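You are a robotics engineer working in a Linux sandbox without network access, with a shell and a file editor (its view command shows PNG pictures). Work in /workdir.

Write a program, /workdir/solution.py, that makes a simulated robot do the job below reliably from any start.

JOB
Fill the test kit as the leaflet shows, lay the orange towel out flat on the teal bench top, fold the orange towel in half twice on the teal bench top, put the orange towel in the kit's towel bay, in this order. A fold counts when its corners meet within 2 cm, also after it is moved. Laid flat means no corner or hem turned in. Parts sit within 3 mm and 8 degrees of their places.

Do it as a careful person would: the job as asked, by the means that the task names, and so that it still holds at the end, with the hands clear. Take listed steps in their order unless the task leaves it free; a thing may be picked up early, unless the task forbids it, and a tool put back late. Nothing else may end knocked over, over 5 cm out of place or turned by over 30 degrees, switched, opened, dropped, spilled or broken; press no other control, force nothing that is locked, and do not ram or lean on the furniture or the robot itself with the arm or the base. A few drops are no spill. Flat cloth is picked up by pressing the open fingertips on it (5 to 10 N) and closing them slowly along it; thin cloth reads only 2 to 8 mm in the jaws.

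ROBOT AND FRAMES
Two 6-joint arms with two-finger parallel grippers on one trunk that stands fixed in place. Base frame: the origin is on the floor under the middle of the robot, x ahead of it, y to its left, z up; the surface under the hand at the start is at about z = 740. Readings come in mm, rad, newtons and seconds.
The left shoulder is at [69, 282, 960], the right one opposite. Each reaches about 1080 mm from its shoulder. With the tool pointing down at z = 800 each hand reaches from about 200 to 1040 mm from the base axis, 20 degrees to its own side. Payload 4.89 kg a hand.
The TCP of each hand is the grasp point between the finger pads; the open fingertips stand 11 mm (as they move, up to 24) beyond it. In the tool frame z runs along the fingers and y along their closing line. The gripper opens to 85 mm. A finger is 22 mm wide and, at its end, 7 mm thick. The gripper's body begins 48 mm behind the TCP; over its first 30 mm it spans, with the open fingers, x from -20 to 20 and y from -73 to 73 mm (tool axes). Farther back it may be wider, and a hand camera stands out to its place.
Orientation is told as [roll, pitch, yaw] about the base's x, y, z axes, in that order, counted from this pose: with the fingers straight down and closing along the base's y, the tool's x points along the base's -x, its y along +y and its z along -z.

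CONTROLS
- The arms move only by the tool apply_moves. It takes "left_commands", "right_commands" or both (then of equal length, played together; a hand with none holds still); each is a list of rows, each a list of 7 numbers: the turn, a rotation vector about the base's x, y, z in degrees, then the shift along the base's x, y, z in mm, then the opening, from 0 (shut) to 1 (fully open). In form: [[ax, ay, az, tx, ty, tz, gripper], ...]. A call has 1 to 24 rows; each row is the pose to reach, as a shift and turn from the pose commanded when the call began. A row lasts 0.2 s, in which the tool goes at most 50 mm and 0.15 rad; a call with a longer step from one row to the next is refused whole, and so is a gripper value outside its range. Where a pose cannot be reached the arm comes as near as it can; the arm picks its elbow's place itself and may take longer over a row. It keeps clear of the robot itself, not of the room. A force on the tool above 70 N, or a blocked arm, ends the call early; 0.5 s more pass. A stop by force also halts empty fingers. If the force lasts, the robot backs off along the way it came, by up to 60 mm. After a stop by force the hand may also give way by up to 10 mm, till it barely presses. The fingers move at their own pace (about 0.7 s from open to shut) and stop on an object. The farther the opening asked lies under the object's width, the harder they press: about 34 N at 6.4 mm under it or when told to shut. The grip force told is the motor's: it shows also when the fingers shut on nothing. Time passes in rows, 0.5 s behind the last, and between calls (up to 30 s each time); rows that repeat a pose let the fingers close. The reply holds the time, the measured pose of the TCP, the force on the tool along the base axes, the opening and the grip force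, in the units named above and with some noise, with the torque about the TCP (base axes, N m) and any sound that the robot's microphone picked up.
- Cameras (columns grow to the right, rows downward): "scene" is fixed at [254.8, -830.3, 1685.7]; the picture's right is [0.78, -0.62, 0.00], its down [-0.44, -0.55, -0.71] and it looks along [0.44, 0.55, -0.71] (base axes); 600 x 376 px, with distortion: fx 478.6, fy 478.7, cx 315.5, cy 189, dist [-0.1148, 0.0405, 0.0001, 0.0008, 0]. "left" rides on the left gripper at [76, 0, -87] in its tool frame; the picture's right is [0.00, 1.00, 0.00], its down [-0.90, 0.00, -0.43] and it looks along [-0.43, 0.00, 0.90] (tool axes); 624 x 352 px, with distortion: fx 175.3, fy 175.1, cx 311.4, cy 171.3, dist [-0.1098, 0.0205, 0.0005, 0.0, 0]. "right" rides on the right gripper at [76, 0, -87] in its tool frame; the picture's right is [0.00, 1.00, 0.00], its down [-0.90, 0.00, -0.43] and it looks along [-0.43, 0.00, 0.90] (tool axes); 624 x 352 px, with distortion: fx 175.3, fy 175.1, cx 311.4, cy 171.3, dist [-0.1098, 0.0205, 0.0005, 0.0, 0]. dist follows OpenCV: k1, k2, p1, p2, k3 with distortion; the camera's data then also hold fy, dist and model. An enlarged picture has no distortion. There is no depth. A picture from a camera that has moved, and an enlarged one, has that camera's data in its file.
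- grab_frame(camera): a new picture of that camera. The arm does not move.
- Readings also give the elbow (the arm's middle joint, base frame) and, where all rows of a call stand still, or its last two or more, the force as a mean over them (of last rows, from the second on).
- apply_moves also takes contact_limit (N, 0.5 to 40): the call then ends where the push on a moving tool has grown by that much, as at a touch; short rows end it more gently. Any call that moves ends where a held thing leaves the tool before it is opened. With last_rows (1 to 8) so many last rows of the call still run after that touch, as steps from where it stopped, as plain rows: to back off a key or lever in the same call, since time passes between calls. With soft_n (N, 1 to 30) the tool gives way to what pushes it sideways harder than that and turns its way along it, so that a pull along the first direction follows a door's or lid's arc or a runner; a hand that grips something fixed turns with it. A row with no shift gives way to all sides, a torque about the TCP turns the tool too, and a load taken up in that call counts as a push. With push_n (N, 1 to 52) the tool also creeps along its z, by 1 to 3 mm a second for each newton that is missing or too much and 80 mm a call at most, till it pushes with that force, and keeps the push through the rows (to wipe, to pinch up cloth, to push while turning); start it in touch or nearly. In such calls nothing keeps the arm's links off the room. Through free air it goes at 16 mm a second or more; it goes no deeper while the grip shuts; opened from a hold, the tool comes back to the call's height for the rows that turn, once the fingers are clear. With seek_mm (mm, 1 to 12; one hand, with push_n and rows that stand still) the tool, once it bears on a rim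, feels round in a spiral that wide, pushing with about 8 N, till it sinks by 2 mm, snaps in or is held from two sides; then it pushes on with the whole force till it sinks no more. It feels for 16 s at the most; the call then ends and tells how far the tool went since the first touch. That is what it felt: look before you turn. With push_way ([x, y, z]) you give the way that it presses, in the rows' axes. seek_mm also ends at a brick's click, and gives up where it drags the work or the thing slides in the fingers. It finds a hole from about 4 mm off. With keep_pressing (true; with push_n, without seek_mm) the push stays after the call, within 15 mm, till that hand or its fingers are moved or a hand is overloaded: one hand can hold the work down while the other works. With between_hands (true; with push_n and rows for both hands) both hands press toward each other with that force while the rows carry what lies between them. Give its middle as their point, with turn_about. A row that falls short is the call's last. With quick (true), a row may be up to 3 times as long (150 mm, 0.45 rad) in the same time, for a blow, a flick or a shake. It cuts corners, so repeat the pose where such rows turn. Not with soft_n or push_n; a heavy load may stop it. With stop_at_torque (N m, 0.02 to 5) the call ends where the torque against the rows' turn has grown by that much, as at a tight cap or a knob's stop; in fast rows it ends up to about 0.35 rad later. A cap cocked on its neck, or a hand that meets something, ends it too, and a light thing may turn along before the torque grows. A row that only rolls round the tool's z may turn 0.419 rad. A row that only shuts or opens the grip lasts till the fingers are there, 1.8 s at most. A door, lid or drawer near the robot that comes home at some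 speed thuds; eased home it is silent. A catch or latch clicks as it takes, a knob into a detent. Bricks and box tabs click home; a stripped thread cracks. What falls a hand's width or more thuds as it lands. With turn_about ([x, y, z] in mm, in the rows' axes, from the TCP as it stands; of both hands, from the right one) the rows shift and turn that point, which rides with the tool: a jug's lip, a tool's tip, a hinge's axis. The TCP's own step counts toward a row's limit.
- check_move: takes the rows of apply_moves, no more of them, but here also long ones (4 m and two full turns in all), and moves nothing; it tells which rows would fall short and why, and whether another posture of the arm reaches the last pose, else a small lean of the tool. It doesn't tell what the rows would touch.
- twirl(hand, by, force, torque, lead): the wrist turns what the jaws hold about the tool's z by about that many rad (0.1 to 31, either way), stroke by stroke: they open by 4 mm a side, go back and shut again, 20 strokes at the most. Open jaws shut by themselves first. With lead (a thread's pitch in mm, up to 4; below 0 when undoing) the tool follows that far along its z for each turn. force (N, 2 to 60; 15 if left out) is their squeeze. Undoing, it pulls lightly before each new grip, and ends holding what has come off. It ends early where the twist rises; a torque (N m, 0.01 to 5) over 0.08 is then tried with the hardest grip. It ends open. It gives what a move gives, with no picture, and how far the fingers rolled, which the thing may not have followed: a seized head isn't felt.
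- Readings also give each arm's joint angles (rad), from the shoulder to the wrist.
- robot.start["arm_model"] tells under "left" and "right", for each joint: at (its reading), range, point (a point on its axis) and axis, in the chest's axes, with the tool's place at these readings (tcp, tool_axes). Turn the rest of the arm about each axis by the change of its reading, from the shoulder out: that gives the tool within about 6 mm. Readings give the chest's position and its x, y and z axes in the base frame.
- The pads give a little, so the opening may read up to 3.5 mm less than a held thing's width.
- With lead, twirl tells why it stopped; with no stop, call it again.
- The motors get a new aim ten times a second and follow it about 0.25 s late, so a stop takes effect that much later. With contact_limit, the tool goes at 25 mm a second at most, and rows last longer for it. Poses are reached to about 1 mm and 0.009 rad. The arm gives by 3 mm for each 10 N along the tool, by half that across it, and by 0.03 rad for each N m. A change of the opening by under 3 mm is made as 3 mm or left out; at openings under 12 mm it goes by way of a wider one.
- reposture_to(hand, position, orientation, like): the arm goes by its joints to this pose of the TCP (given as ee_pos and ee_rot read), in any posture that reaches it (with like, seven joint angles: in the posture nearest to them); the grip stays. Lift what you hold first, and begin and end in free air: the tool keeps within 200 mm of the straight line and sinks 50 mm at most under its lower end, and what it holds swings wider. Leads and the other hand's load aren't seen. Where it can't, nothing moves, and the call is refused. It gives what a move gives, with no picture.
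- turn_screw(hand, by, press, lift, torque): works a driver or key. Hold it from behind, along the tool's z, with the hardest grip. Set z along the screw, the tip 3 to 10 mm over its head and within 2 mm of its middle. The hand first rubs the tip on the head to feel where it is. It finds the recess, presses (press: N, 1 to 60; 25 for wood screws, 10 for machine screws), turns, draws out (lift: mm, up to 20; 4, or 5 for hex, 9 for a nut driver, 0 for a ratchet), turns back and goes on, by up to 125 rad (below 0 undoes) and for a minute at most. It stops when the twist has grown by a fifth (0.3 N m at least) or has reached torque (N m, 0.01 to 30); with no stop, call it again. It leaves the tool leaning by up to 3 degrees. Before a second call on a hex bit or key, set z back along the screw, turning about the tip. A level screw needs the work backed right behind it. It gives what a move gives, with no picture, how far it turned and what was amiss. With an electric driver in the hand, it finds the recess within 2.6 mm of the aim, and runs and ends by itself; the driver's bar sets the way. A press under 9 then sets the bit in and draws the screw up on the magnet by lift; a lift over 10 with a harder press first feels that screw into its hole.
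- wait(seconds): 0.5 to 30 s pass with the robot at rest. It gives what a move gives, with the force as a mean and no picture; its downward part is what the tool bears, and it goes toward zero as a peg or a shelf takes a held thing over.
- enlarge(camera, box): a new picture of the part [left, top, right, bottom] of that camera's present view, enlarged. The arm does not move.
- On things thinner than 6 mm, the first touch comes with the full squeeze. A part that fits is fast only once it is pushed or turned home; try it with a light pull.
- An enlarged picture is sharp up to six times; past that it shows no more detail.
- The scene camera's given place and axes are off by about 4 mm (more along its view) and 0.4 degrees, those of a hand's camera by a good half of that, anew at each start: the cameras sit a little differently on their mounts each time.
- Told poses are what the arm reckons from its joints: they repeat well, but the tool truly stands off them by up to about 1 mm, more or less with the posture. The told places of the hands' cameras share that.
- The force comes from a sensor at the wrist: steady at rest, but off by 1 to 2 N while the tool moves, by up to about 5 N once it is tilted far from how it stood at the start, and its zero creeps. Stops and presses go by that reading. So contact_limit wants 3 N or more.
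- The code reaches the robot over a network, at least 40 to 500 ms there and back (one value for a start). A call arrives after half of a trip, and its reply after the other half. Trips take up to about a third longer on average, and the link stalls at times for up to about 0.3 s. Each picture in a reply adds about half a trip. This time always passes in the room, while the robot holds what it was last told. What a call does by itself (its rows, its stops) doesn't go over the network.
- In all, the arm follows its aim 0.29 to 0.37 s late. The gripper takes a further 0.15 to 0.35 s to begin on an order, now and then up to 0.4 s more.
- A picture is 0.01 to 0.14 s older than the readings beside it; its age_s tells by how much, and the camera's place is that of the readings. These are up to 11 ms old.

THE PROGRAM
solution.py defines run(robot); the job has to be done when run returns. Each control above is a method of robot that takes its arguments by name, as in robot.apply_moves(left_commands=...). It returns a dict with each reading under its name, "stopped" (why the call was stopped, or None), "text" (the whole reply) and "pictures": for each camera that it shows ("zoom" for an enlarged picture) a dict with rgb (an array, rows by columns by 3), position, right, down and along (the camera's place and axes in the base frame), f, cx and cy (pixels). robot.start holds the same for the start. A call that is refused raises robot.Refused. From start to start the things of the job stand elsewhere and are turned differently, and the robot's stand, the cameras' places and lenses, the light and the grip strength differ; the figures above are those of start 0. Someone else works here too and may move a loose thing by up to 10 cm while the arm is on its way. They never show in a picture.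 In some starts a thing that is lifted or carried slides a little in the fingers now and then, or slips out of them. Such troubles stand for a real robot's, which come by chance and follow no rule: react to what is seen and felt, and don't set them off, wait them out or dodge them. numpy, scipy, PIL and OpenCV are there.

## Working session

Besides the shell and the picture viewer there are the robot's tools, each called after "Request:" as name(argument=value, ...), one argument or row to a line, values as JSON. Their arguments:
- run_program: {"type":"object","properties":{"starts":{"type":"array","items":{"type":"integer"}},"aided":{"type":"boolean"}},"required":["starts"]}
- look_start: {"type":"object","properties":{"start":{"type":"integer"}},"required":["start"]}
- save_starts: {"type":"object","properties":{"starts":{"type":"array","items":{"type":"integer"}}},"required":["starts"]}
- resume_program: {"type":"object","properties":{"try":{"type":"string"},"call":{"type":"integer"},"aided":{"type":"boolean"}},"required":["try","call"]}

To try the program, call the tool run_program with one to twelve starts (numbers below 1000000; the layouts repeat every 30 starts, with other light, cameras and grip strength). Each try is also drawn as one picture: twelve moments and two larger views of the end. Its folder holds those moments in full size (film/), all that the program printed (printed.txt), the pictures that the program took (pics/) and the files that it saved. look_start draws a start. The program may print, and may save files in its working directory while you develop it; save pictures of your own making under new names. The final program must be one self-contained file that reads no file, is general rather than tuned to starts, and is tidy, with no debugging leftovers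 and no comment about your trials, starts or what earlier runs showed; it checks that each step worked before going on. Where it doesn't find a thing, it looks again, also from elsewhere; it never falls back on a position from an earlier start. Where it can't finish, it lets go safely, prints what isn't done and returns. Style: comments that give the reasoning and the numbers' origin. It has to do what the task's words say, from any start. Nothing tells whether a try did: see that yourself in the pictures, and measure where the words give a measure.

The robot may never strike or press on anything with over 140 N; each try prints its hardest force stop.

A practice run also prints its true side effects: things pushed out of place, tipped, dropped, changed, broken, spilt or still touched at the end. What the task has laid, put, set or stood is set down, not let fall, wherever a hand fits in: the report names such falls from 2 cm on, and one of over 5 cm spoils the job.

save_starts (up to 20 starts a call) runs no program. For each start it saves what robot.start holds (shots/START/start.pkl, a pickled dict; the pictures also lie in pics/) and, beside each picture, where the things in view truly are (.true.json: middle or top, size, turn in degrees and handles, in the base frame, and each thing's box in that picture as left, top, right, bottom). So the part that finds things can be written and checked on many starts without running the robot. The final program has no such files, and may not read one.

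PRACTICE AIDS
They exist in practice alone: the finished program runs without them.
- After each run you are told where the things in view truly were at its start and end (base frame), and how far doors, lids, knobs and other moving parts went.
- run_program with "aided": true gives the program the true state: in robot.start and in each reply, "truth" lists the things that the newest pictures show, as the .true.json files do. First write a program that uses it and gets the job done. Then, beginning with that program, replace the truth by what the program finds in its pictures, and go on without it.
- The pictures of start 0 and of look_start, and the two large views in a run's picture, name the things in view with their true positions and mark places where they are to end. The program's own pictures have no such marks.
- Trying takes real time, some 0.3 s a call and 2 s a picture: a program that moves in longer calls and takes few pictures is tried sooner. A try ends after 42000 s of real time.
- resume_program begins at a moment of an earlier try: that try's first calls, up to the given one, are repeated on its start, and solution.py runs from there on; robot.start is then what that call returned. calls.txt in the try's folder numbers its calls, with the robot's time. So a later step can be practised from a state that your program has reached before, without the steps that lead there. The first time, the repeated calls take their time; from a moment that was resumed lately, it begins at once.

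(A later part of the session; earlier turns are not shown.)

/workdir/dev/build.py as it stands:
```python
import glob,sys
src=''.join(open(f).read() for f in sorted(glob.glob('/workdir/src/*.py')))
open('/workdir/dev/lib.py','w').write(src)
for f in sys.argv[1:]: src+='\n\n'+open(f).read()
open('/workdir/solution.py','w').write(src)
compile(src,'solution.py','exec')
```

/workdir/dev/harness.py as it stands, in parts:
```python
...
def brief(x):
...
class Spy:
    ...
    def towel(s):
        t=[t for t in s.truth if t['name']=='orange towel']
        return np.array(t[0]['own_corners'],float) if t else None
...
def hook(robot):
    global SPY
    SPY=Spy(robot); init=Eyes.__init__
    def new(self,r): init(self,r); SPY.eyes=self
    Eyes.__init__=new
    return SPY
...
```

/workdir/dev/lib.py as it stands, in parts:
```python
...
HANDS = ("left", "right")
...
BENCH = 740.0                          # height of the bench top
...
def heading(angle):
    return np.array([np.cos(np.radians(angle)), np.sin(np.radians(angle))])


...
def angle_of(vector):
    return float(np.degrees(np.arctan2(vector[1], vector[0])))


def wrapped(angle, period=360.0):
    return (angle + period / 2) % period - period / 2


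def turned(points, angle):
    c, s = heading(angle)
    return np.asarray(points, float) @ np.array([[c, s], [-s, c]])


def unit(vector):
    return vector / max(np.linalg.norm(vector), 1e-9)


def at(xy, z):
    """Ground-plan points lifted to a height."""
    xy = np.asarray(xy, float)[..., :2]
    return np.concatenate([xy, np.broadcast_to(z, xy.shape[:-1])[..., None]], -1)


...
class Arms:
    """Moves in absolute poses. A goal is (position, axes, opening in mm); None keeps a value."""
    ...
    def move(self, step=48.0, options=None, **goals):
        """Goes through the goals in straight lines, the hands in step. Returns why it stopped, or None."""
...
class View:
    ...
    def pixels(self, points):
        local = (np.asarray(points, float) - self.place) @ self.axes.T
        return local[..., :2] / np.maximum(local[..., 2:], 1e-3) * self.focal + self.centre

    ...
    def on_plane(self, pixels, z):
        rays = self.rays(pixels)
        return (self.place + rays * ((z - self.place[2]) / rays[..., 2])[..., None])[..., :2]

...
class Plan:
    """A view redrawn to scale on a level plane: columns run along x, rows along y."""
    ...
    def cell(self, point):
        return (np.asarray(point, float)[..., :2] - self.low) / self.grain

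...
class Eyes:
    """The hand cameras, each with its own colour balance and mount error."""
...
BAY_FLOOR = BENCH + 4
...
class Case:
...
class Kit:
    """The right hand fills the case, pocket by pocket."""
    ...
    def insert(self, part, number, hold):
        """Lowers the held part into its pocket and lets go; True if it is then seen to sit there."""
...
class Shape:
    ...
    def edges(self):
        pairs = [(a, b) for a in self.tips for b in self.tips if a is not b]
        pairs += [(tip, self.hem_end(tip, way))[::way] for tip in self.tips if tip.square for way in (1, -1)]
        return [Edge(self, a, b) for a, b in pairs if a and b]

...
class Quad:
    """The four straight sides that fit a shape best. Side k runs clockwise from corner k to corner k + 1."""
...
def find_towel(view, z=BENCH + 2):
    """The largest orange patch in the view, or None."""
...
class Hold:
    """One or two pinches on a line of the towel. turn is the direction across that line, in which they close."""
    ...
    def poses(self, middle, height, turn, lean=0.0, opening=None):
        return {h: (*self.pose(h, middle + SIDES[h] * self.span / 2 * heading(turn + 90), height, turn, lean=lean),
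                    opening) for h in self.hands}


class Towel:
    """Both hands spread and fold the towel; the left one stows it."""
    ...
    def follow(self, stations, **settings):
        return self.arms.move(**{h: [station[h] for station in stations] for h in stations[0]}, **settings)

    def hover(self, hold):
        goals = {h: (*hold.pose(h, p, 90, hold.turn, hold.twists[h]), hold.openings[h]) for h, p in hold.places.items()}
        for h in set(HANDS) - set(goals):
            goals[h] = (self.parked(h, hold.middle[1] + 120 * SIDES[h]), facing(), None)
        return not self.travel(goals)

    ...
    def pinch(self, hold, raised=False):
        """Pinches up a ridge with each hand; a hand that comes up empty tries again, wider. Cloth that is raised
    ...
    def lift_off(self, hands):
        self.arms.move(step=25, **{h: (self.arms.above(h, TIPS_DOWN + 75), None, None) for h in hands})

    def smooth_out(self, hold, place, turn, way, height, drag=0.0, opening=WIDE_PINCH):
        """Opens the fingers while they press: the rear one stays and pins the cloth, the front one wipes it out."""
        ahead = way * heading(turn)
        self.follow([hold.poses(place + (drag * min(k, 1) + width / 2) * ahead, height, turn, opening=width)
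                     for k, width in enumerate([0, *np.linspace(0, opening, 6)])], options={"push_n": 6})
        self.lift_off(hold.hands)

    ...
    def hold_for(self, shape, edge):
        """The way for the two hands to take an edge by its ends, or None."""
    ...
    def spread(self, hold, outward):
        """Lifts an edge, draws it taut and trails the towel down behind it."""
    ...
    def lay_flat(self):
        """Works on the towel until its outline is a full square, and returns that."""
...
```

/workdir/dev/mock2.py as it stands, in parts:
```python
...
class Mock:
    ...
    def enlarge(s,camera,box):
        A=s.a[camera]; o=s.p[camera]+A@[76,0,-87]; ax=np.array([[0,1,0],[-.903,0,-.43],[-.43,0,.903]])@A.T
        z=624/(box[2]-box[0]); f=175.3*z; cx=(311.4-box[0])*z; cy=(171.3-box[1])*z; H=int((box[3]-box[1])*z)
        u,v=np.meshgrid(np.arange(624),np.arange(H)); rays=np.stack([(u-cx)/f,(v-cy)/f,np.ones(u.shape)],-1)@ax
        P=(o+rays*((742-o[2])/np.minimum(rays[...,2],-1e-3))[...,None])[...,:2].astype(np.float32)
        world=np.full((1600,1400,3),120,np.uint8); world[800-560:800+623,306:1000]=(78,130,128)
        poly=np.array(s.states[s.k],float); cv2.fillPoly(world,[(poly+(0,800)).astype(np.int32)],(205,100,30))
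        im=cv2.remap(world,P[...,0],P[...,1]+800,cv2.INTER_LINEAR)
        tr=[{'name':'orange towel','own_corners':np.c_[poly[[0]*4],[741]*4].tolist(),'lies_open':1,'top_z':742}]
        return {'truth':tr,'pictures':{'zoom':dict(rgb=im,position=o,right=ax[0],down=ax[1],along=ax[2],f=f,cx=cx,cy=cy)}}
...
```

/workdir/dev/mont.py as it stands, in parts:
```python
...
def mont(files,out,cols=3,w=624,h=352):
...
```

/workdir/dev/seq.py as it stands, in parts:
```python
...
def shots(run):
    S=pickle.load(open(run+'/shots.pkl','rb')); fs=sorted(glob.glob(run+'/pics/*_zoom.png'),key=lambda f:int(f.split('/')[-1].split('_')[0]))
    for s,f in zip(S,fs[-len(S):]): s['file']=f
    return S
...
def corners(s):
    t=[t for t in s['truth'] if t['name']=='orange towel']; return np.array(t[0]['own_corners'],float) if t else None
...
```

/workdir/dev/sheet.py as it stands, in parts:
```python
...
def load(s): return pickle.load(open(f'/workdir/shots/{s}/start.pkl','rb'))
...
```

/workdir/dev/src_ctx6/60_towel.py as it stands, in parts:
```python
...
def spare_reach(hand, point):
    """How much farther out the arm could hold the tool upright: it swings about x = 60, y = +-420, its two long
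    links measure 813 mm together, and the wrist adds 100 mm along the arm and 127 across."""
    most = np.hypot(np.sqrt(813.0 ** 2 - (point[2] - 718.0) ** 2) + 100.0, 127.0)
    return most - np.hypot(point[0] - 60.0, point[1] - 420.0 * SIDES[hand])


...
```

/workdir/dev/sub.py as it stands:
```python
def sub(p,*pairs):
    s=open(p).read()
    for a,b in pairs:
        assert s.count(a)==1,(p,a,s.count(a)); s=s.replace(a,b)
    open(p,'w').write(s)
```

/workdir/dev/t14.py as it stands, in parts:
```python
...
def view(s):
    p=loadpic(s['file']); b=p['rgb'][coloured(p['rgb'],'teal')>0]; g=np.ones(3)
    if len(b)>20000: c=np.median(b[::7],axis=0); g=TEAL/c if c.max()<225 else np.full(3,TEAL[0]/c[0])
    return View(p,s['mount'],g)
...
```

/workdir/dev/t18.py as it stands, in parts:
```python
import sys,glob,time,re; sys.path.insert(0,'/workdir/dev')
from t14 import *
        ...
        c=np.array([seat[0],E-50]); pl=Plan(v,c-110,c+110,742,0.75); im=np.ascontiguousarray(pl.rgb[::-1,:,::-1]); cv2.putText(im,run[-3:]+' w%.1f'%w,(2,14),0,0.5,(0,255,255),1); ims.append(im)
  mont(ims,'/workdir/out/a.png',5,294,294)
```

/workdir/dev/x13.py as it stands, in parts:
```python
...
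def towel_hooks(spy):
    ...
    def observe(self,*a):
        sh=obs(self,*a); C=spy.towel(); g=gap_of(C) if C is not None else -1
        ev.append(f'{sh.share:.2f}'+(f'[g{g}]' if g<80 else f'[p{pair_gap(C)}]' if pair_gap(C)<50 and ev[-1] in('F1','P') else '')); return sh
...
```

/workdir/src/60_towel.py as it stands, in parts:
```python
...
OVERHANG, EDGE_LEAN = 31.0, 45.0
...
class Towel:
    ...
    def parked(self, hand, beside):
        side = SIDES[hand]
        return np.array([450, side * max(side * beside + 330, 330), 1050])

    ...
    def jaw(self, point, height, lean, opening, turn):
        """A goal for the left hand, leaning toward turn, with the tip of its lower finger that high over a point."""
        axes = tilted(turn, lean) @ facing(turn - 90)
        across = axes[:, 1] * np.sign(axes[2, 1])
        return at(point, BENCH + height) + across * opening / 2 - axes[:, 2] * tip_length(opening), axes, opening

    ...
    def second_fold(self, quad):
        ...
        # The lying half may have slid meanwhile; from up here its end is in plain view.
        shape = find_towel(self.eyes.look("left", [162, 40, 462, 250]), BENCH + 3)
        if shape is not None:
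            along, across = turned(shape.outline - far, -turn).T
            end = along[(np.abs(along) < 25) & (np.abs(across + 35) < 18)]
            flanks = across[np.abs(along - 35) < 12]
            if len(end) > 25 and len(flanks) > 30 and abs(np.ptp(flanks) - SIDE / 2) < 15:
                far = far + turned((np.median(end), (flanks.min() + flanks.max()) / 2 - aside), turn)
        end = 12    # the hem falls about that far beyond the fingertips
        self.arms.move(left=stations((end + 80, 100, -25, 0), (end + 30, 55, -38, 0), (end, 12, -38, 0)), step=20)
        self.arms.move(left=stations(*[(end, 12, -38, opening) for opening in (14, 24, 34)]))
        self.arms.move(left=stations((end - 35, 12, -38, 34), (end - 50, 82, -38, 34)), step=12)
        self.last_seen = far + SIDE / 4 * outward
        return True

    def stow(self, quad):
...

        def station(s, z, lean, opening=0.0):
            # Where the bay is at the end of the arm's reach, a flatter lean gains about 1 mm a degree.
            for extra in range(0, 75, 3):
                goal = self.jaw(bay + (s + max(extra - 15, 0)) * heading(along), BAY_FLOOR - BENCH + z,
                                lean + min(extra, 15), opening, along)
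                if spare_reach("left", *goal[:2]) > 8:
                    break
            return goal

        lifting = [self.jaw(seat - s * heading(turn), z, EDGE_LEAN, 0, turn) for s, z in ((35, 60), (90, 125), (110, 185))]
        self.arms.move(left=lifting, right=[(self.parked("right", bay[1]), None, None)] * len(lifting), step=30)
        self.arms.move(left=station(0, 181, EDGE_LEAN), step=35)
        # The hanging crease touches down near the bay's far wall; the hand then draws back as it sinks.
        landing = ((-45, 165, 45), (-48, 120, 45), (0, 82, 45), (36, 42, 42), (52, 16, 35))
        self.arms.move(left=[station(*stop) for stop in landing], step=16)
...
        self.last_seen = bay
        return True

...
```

```bash
cd /workdir && cat > dev/t24.py <<'EOF'
"""RUN_startS:first-last ... rectified towel pictures with true corners"""
import sys; sys.path.insert(0,'/workdir/dev')
from t18 import *
ims=[]
for a in sys.argv[2:]:
    run,span=a.split(':'); S=shots('runs/'+run); lo,hi=map(int,span.split('-'))
    for n in range(lo,min(hi+1,len(S))):
        if S[n]['tag']!='observe': continue
        v=view(S[n]); sh=find_towel(v)
        if sh is None or not sh.whole: continue
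        pl=Plan(v,sh.middle-190,sh.middle+190,742,1.4); im=np.ascontiguousarray(pl.rgb[::-1,:,::-1])
        for k,c in enumerate(corners(S[n])):
            p=pl.cell(v.on_plane(v.pixels(c),742)); cv2.putText(im,'%d:%d'%(k,c[2]-740),(int(p[0])-3,int(im.shape[0]-1-p[1])+3),0,0.35,(255,0,0),1)
        cv2.putText(im,run[-3:]+' p%d'%n,(2,14),0,0.5,(0,255,255),1); ims.append(im)
mont(ims,'/workdir/out/a.png',int(sys.argv[1]),272,272)
EOF
python3 dev/t24.py 6 027_start122:30-99 027_start123:53-99; grep -n "^spread\|^drag\|^pinch ->" runs/027_start122/log.txt | cut -c1-150 | grep -v "True"; grep "^observe ->" runs/027_start122/log.txt | cut -c12-140
```

```text
252:spread ({'left': [599.8, 313.0], 'right': [416.9, 334.9]}, -97, {'left': -6.09, 'right': -31.07}, {'left': 64.0, 'right': 50.0}) [0.2, 1.0] 
274:spread ({'left': [648.0, 50.5], 'right': [456.9, 89.0]}, -101, {'left': 2.63, 'right': -14.39}, {'left': 50.0, 'right': 50.0}) [-0.2, -1.0] 
300:spread ({'left': [672.3, -35.4], 'right': [478.6, 29.4]}, -109, {'left': 1.08, 'right': 4.03}, {'left': 50.0, 'right': 50.0}) [0.3, 0.9] 
318:spread ({'left': [617.2, 259.9], 'right': [613.1, 23.4]}, -1, {'left': 2.4, 'right': 4.54}, {'left': 50.0, 'right': 50.0}) [1.0, -0.0] 
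336:spread ({'left': [438.5, 86.6], 'right': [438.5, -173.8]}, 0, {'left': 0.75, 'right': 4.08}, {'left': 50.0, 'right': 50.0}) [-1.0, 0.0] 
354:spread ({'left': [425.9, 283.2], 'right': [461.0, 30.2]}, 8, {'left': -4.92, 'right': -1.59}, {'left': 50.0, 'right': 50.0}) [-1.0, -0.1] 
372:spread ({'left': [647.5, 264.9], 'right': [645.7, 19.8]}, 0, {'left': 2.52, 'right': -2.07}, {'left': 50.0, 'right': 50.0}) [1.0, -0.0] 
390:spread ({'left': [645.6, 69.9], 'right': [652.5, -175.9]}, 2, {'left': 1.48, 'right': -1.65}, {'left': 50.0, 'right': 50.0}) [1.0, 0.0] 
408:spread ({'left': [674.7, -148.6], 'right': [411.8, -151.0]}, -89, {'left': -1.71, 'right': 1.46}, {'left': 50.0, 'right': 50.0}) [0.0, -1.0] 
426:spread ({'left': [427.8, 93.1], 'right': [427.2, -170.4]}, 0, {'left': 1.07, 'right': 1.55}, {'left': 50.0, 'right': 50.0}) [-1.0, 0.0] 
444:spread ({'left': [425.3, 281.5], 'right': [452.5, 58.0]}, 7, {'left': -6.94, 'right': 1.91}, {'left': 50.0, 'right': 50.0}) [-1.0, -0.1] 
462:spread ({'left': [639.1, 280.5], 'right': [639.9, 15.5]}, 0, {'left': -0.17, 'right': -4.12}, {'left': 50.0, 'right': 50.0}) [1.0, 0.0] 
480:spread ({'left': [629.0, 86.2], 'right': [645.4, -172.7]}, 4, {'left': -1.7, 'right': -6.09}, {'left': 50.0, 'right': 50.0}) [1.0, 0.1] 
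498:spread ({'left': [425.6, 78.5], 'right': [426.9, -169.1]}, 0, {'left': 1.85, 'right': 2.86}, {'left': 50.0, 'right': 50.0}) [-1.0, -0.0] 
('S', 0.388, [505.6, 269.2], ('Q', [220.0, 127.0, 222.0, 198.0], [18.2, 5.4, 12.5, 35.5], 49.3))
('S', 0.725, [547.0, 158.0], ('Q', [268.0, 268.0, 248.0, 241.0], [3.7, 11.8, 7.8, 15.9], 12.4))
('S', 0.741, [518.0, -69.5], ('Q', [314.0, 167.0, 289.0, 315.0], [41.1, 9.4, 1.4, 38.4], 34.6))
('S', 0.896, [514.2, 151.5], ('Q', [291.0, 293.0, 265.0, 288.0], [25.9, 10.0, 5.3, 3.5], 23.3))
('S', 0.956, [547.0, -44.3], ('Q', [296.0, 294.0, 292.0, 294.0], [26.2, 6.0, 0.8, 5.5], 12.2))
('S', 0.912, [544.3, 173.9], ('Q', [271.0, 297.0, 294.0, 290.0], [6.5, 25.5, 6.3, 8.0], 12.3))
('S', 0.956, [538.8, 153.3], ('Q', [297.0, 292.0, 293.0, 294.0], [6.8, 0.5, 4.7, 26.2], 12.0))
('S', 0.917, [547.0, -45.7], ('Q', [306.0, 282.0, 268.0, 298.0], [7.5, 8.6, 4.7, 27.4], 30.7))
('S', 0.955, [543.5, -41.8], ('Q', [295.0, 296.0, 292.0, 292.0], [26.7, 6.0, 0.5, 2.0], 12.4))
('S', 0.952, [535.4, -40.2], ('Q', [292.0, 296.0, 293.0, 292.0], [25.6, 7.2, 0.6, 3.2], 11.6))
('S', 0.863, [542.1, 173.8], ('Q', [253.0, 297.0, 280.0, 292.0], [1.0, 25.9, 7.0, 6.9], 11.5))
('S', 0.961, [531.7, 149.1], ('Q', [296.0, 293.0, 295.0, 295.0], [1.7, 1.2, 26.3, 4.6], 12.5))
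('S', 0.899, [537.1, -49.3], ('Q', [304.0, 288.0, 255.0, 298.0], [8.5, 11.5, 2.7, 26.1], 11.9))
('S', 0.96, [534.4, -39.6], ('Q', [296.0, 296.0, 293.0, 293.0], [26.2, 6.7, 1.0, 2.0], 12.4))
```

View /workdir/out/a.png

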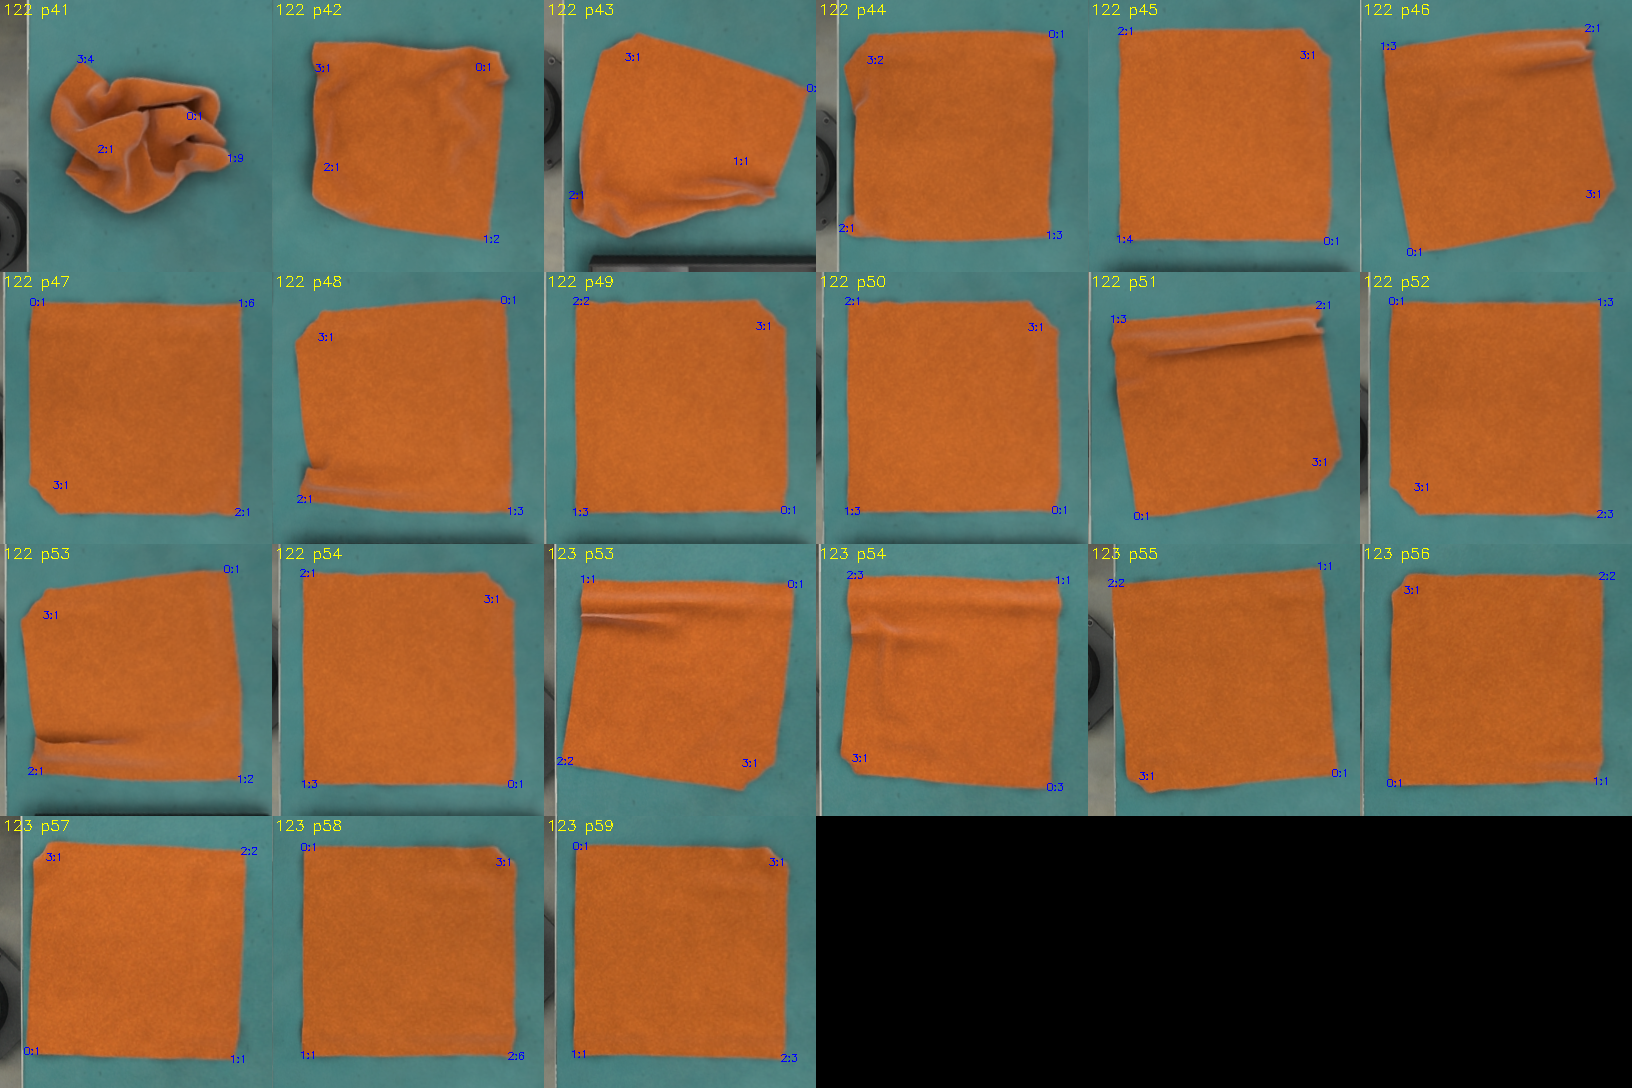

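```bash
cd /workdir && python3 - <<'EOF'
import sys,re; sys.path.insert(0,'dev')
from sub import sub
p='src/60_towel.py'
s=open(p).read()
a=s.index("        def station(s, z, lean, opening=0.0):"); b=s.index("        self.last_seen = bay\n")
s=s[:a]+'''        def station(s, z, lean, opening=0.0):
            return self.jaw(bay + s * heading(along), BAY_FLOOR - BENCH + z, lean, opening, along)

        # Where the bay is at the end of the arm's reach, the hand leans flatter, then lands short and pushes on.
        for short, flatter in [(max(extra - 9, 0), min(extra, 9)) for extra in range(0, 45, 3)]:
            if spare_reach("left", *station(short - 48, 120, EDGE_LEAN + flatter)[:2]) > 5:
                break
        lifting = [self.jaw(seat - s * heading(turn), z, EDGE_LEAN, 0, turn) for s, z in ((35, 60), (90, 125), (110, 185))]
        self.arms.move(left=lifting, right=[(self.parked("right", bay[1]), None, None)] * len(lifting), step=30)
        self.arms.move(left=station(short, 181, EDGE_LEAN + flatter), step=35)
        # The hanging crease touches down near the bay's far wall; the hand then draws back as it sinks.
        landing = ((short - 45, 165, 45 + flatter), (short - 48, 120, 45 + flatter), (short, 82, 45),
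                   (short + 36, 42, 42), (short / 2 + 52, 17, 35), (52, 16, 35))
        self.arms.move(left=[station(*stop) for stop in landing], step=16)
        self.arms.move(left=[station(52, 16, 35, opening) for opening in (14, 26, 36)])
        self.arms.move(left=[station(84, 26, 35, 36), station(105, 96, 35, 36)], step=12)
'''+s[b:]
open(p,'w').write(s)
sub(p,("""        end = 12    # the hem falls about that far beyond the fingertips
""","""        # The hem falls about 12 mm beyond the fingertips. Stowing will work the top layer back and sideways by some
        # 3 mm each, which is allowed for here.
        end, far = 12 - 3, far + 3 * heading(turn + 90)
"""))
EOF
grep -n "pic45 " runs/027_start122/log.txt | cut -c1-150; grep -n "pic45 " -B3 runs/027_start122/log.txt | head -3| cut -c1-150; head -3 runs/027_start122/calls.txt; grep -n "measure_bench" -A9 runs/027_start122/log.txt | head -0; python3 - <<'EOF'
import pickle
S=pickle.load(open('/workdir/runs/027_start122/shots.pkl','rb'))
print([(s['hand'],s['mount'].round(5).tolist()) for s in (S[40],S[45])])
EOF
sed -n '226,234p' runs/027_start122/calls.txt | cut -c1-100
```

```text
334:  #208 pic45 right [[691, -193, 741], [400, -190, 744], [402, 102, 741], [658, 68, 741]] open 0.99 top 746.0
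331-  #206 t422.7 r2802 n4 L[656.1, -166.2, 839.1] F[0.4, 0.4, 0.1] w64.0 R[414.2, -165.8, 839.2] F[-0.2, -0.4, -0.9] w64.4  
332-observe 
333-  #207 t426.8 r2811 n15 L[449.7, 329.9, 1049.9] F[0.7, 0.3, 0.1] w84.8 R[550.7, -55.7, 1080.1] F[-0.2, -0.5, 0.2] w85.3  
1 2.0 s apply_moves
2 3.7 s apply_moves
3 4.0 s enlarge
[('left', [3.45, 0.45376, 0.21062, 0.0, 0.0, 0.0]), ('right', [0.8381, -0.30416, 0.10736, 0.00874, -0.00291, 0.00533])]
226 489.2 s apply_moves
227 493.9 s apply_moves
228 495.6 s apply_moves
229 497.9 s apply_moves
230 499.7 s apply_moves
231 503.0 s apply_moves
232 503.3 s enlarge
233 508.0 s apply_moves
234 509.3 s apply_moves
```

```bash
cd /workdir && cat > dev/x16.py <<'EOF'
def run(robot):
    spy=hook(robot); spy.cap=1900; spy.realcap=9000
    ev=towel_hooks(spy)
    arms,eyes=Arms(spy),Eyes(spy); kit=Kit(arms,eyes); kit.empty=[]; kit.case=Case((487.5,-345),0)
    eyes.mount['left']=np.array([3.45,0.45376,0.21062,0,0,0]); eyes.mount['right']=np.array([0.8381,-0.30416,0.10736,0.00874,-0.00291,0.00533])
    T=Towel(arms,eyes,kit); T.front,T.left_edge=355.,574.5; T.last_seen=np.array([547.,-44])
    def see(tag):
        sh=T.observe(); q=Quad(sh); C=spy.towel(); k=np.linalg.norm(q.corners-C[3,:2],axis=1).argmin()
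        print(tag,brief(sh),C[3].tolist(),'d',round(np.linalg.norm(q.corners[k]-C[3,:2])))
        return sh,q,k,q.corners[k],unit(q.outward[k-1]+q.outward[k]),q.blunt[k]
    def one(place,direction,opening):
        hand=max(HANDS,key=lambda h:spare_reach(h,at(place,900)))
        hold=Hold({hand:place},wrapped(angle_of(direction)+90,180)-90,{hand:opening})
        return hold,np.sign(direction@heading(hold.turn))
    def pinch_open(place,direction,opening,lift,drag):
        hold,way=one(place,direction,opening)
        if T.pinch(hold):
            T.follow([hold.poses(place,lift,hold.turn),hold.poses(place,5,hold.turn)],step=12)
            T.smooth_out(hold,place,hold.turn,way,5,drag=drag)
    def wipe(c,out,b):
        place=c-(2*b+14)*out; hold,way=one(place,out,0.0); T.hover(hold); T.follow([hold.poses(place,5,hold.turn)])
        T.smooth_out(hold,place,hold.turn,way,5,opening=min(2*b+22,84))
    try:
        sh,q,k,c,out,b=see('start')
        for name in 'CBDAE':
            if b<10: break
            if name=='C': pinch_open(c-(b+20)*out,turned(out,90),50,25,0)
            if name=='B': pinch_open(c-(b+36)*out,out,50,50,10)
            if name=='D': pinch_open(c-(b+20)*out,out,56,40,0)
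            if name=='A':
                place=c-(b+8)*out; hold,way=one(place,out,0.0); T.hover(hold); T.follow([hold.poses(place,7,hold.turn)])
                T.follow([hold.poses(place-s*out,7,hold.turn) for s in (0,35)],step=6,options={'push_n':10}); T.lift_off(hold.hands)
            if name=='E':
                cand=[(np.linalg.norm(e.middle-c),h,e.outward) for e in sh.edges() if 260<e.length<310 and e.bulge<12 for h in [T.hold_for(sh,e)] if h]
                _,h,o=max(cand,key=lambda x:x[0]); T.spread(h,-o)
                sh,q,k,c,out,b=see('flipped'); wipe(c,out,b)
            sh,q,k,c,out,b=see(name)
        T.lay_flat(); see('end')
    except Cap: print('cap')
    except Exception: print('ERR',traceback.format_exc()[-600:])
    print(*ev)
EOF
python3 dev/build.py dev/harness.py dev/x13.py && python3 dev/mock2.py | tail -3; python3 dev/build.py dev/harness.py dev/x13.py dev/x16.py && sed 's/^STATES=.*/STATES=[[(400,-190),(691,-193),(695,66),(658,103),(402,102)]]/; s/poly\[\[0\]\*4\]/poly[[0,1,4,3]]/' dev/mock2.py > dev/mock3.py && python3 dev/mock3.py | cut -c1-200 | tail -12
```

```text
Done: the kit is full, and the towel lies folded in its bay.
kit0@2 0.97[g0] F1 0.50[g0] P 0.50[g0] F2 0.26[g0] P 0.25[g0] ST 0.24[g0]
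mock time 144 state 5
ERR Traceback (most recent call last):
  File "/workdir/solution.py", line 1847, in run
    T.lay_flat(); see('end')
    ~~~~~~~~~~^^
  File "/workdir/solution.py", line 1750, in g
    r=f(self,*a,**k); SPY.tag=old
  File "/workdir/solution.py", line 1489, in lay_flat
    raise Unfinished("the towel does not lie flat")
<run_path>.Unfinished: the towel does not lie flat

0.96 0.96 0.96 0.96 0.96 0.96 0.96 0.96 0.96 0.96 0.96 0.96 0.96 0.96 0.96 0.96 0.96 0.96 0.96 0.96 0.96
mock time 470 state 0
```

```bash
cd /workdir && sed -i "s/        T.lay_flat(); see('end')/        if b<16: T.lay_flat(); see('end')/" dev/x16.py && python3 dev/build.py dev/harness.py dev/x13.py dev/x16.py && python3 dev/mock3.py | cut -c1-200 | tail -4
```

```text
flipped ('S', 0.957, [551.7, -44.2], ('Q', [298.0, 292.0, 291.0, 294.0], [27.3, 0.7, 1.0, 0.4], 6.5)) [658.0, 103.0, 741.0] d 42
E ('S', 0.956, [550.4, -44.1], ('Q', [293.0, 297.0, 292.0, 291.0], [0.4, 26.5, 0.6, 1.4], 25.9)) [658.0, 103.0, 741.0] d 41
0.96 0.96 0.96 0.96 0.96 0.96 0.96
mock time 100 state 0
```

Request:
resume_program(
  try="027_start122",
  call=208,
  aided=true,
)

```text
start 122: the program ran to its end; ended at 671 s after 99 calls; force stops 0; side effects: none; picture: runs/028_start122/film.png
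truly, at the start (base frame, mm): blue test gauge middle [578.0, -77.0, 755.0], turned 122.0 degrees; green test gauge middle [658.0, -162.0, 755.0], turned -70.0 degrees; red test gauge middle [707.0, -72.0, 755.0], turned -17.0 degrees; small test adapter middle [604.0, 123.0, 756.0], turned -89.0 degrees; test coupling middle [493.0, -144.0, 758.0], turned -46.0 degrees; medium test adapter middle [532.0, 9.0, 756.0], turned 16.0 degrees; test coupling middle [629.0, 22.0, 758.0], turned 11.0 degrees; large test adapter middle [432.0, -47.0, 756.0], turned -84.0 degrees; test coupling middle [635.0, 73.0, 758.0], turned 38.0 degrees; orange towel middle [518.0, 266.0, 756.0], its own corners [[581.0, 296.0, 741.0], [634.0, 237.0, 749.0], [456.0, 250.0, 741.0], [427.0, 374.0, 744.0]], 39% lying open; teal bench top top [700.0, -20.0, 740.0], turned -90.0 degrees; kit's towel bay top [622.0, -345.0, 744.0], turned -90.0 degrees; test kit case middle [558.0, -345.0, 754.0], turned -90.0 degrees; test kit leaflet middle [903.0, -209.0, 873.0], turned -87.0 degrees
truly, at the end (base frame, mm): blue test gauge middle [487.0, -278.0, 767.0], turned -92.0 degrees; green test gauge middle [488.0, -345.0, 767.0], turned -87.0 degrees; red test gauge middle [488.0, -412.0, 767.0], turned -88.0 degrees; small test adapter middle [422.0, -293.0, 768.0], turned -89.0 degrees; test coupling middle [423.0, -393.0, 770.0], turned -12.0 degrees; medium test adapter middle [422.0, -361.0, 768.0], turned 31.0 degrees; test coupling middle [423.0, -327.0, 770.0], turned 14.0 degrees; large test adapter middle [422.0, -427.0, 768.0], turned -92.0 degrees; test coupling middle [423.0, -261.0, 770.0], turned 38.0 degrees; orange towel middle [541.0, -44.0, 741.0], its own corners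 [[688.0, 103.0, 741.0], [394.0, 102.0, 741.0], [394.0, -192.0, 741.0], [688.0, -193.0, 741.0]], 100% lying open; teal bench top top [700.0, -20.0, 740.0], turned -90.0 degrees; kit's towel bay top [622.0, -345.0, 744.0], turned -90.0 degrees; test kit case middle [558.0, -345.0, 754.0], turned -90.0 degrees
start ('S', 0.956, [547.0, -44.4], ('Q', [295.0, 294.0, 293.0, 294.0], [26.4, 5.6, 0.6, 5.8], 11.6)) [658.0, 68.0, 741.0] d 51
C ('S', 0.929, [557.8, -32.0], ('Q', [287.0, 299.0, 296.0, 278.0], [22.2, 8.9, 1.4, 6.7], 26.0)) [663.0, 81.0, 741.0] d 45
B ('S', 0.957, [575.3, -15.3], ('Q', [297.0, 294.0, 293.0, 294.0], [28.8, 6.3, 0.4, 5.2], 29.3)) [682.0, 100.0, 741.0] d 53
D ('S', 0.947, [588.5, -1.4], ('Q', [294.0, 298.0, 294.0, 287.0], [35.5, 9.3, 0.7, 5.5], 41.1)) [689.0, 105.0, 741.0] d 60
A ('S', 0.943, [588.0, -1.9], ('Q', [282.0, 294.0, 301.0, 294.0], [33.2, 5.2, 0.4, 11.2], 32.1)) [690.0, 97.0, 741.0] d 62
flipped ('S', 0.747, [520.6, -59.5], ('Q', [246.0, 298.0, 213.0, 291.0], [28.7, 7.8, 1.7, 3.6], 26.5)) [618.0, 47.0, 765.0] d 42
E ('S', 0.811, [538.1, -48.8], ('Q', [267.0, 294.0, 233.0, 293.0], [2.9, 13.7, 13.2, 3.6], 12.5)) [651.0, 94.0, 753.0] d 8
end ('S', 0.97, [541.4, -44.2], ('Q', [298.0, 293.0, 293.0, 294.0], [3.5, 1.9, 1.4, 3.3], 2.7)) [688.0, -193.0, 741.0] d 1
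0.96 0.93 0.96 0.95 0.94 0.75 0.81 0.81 0.96 W 0.97 W 0.95 0.97 W 0.97 0.97
```

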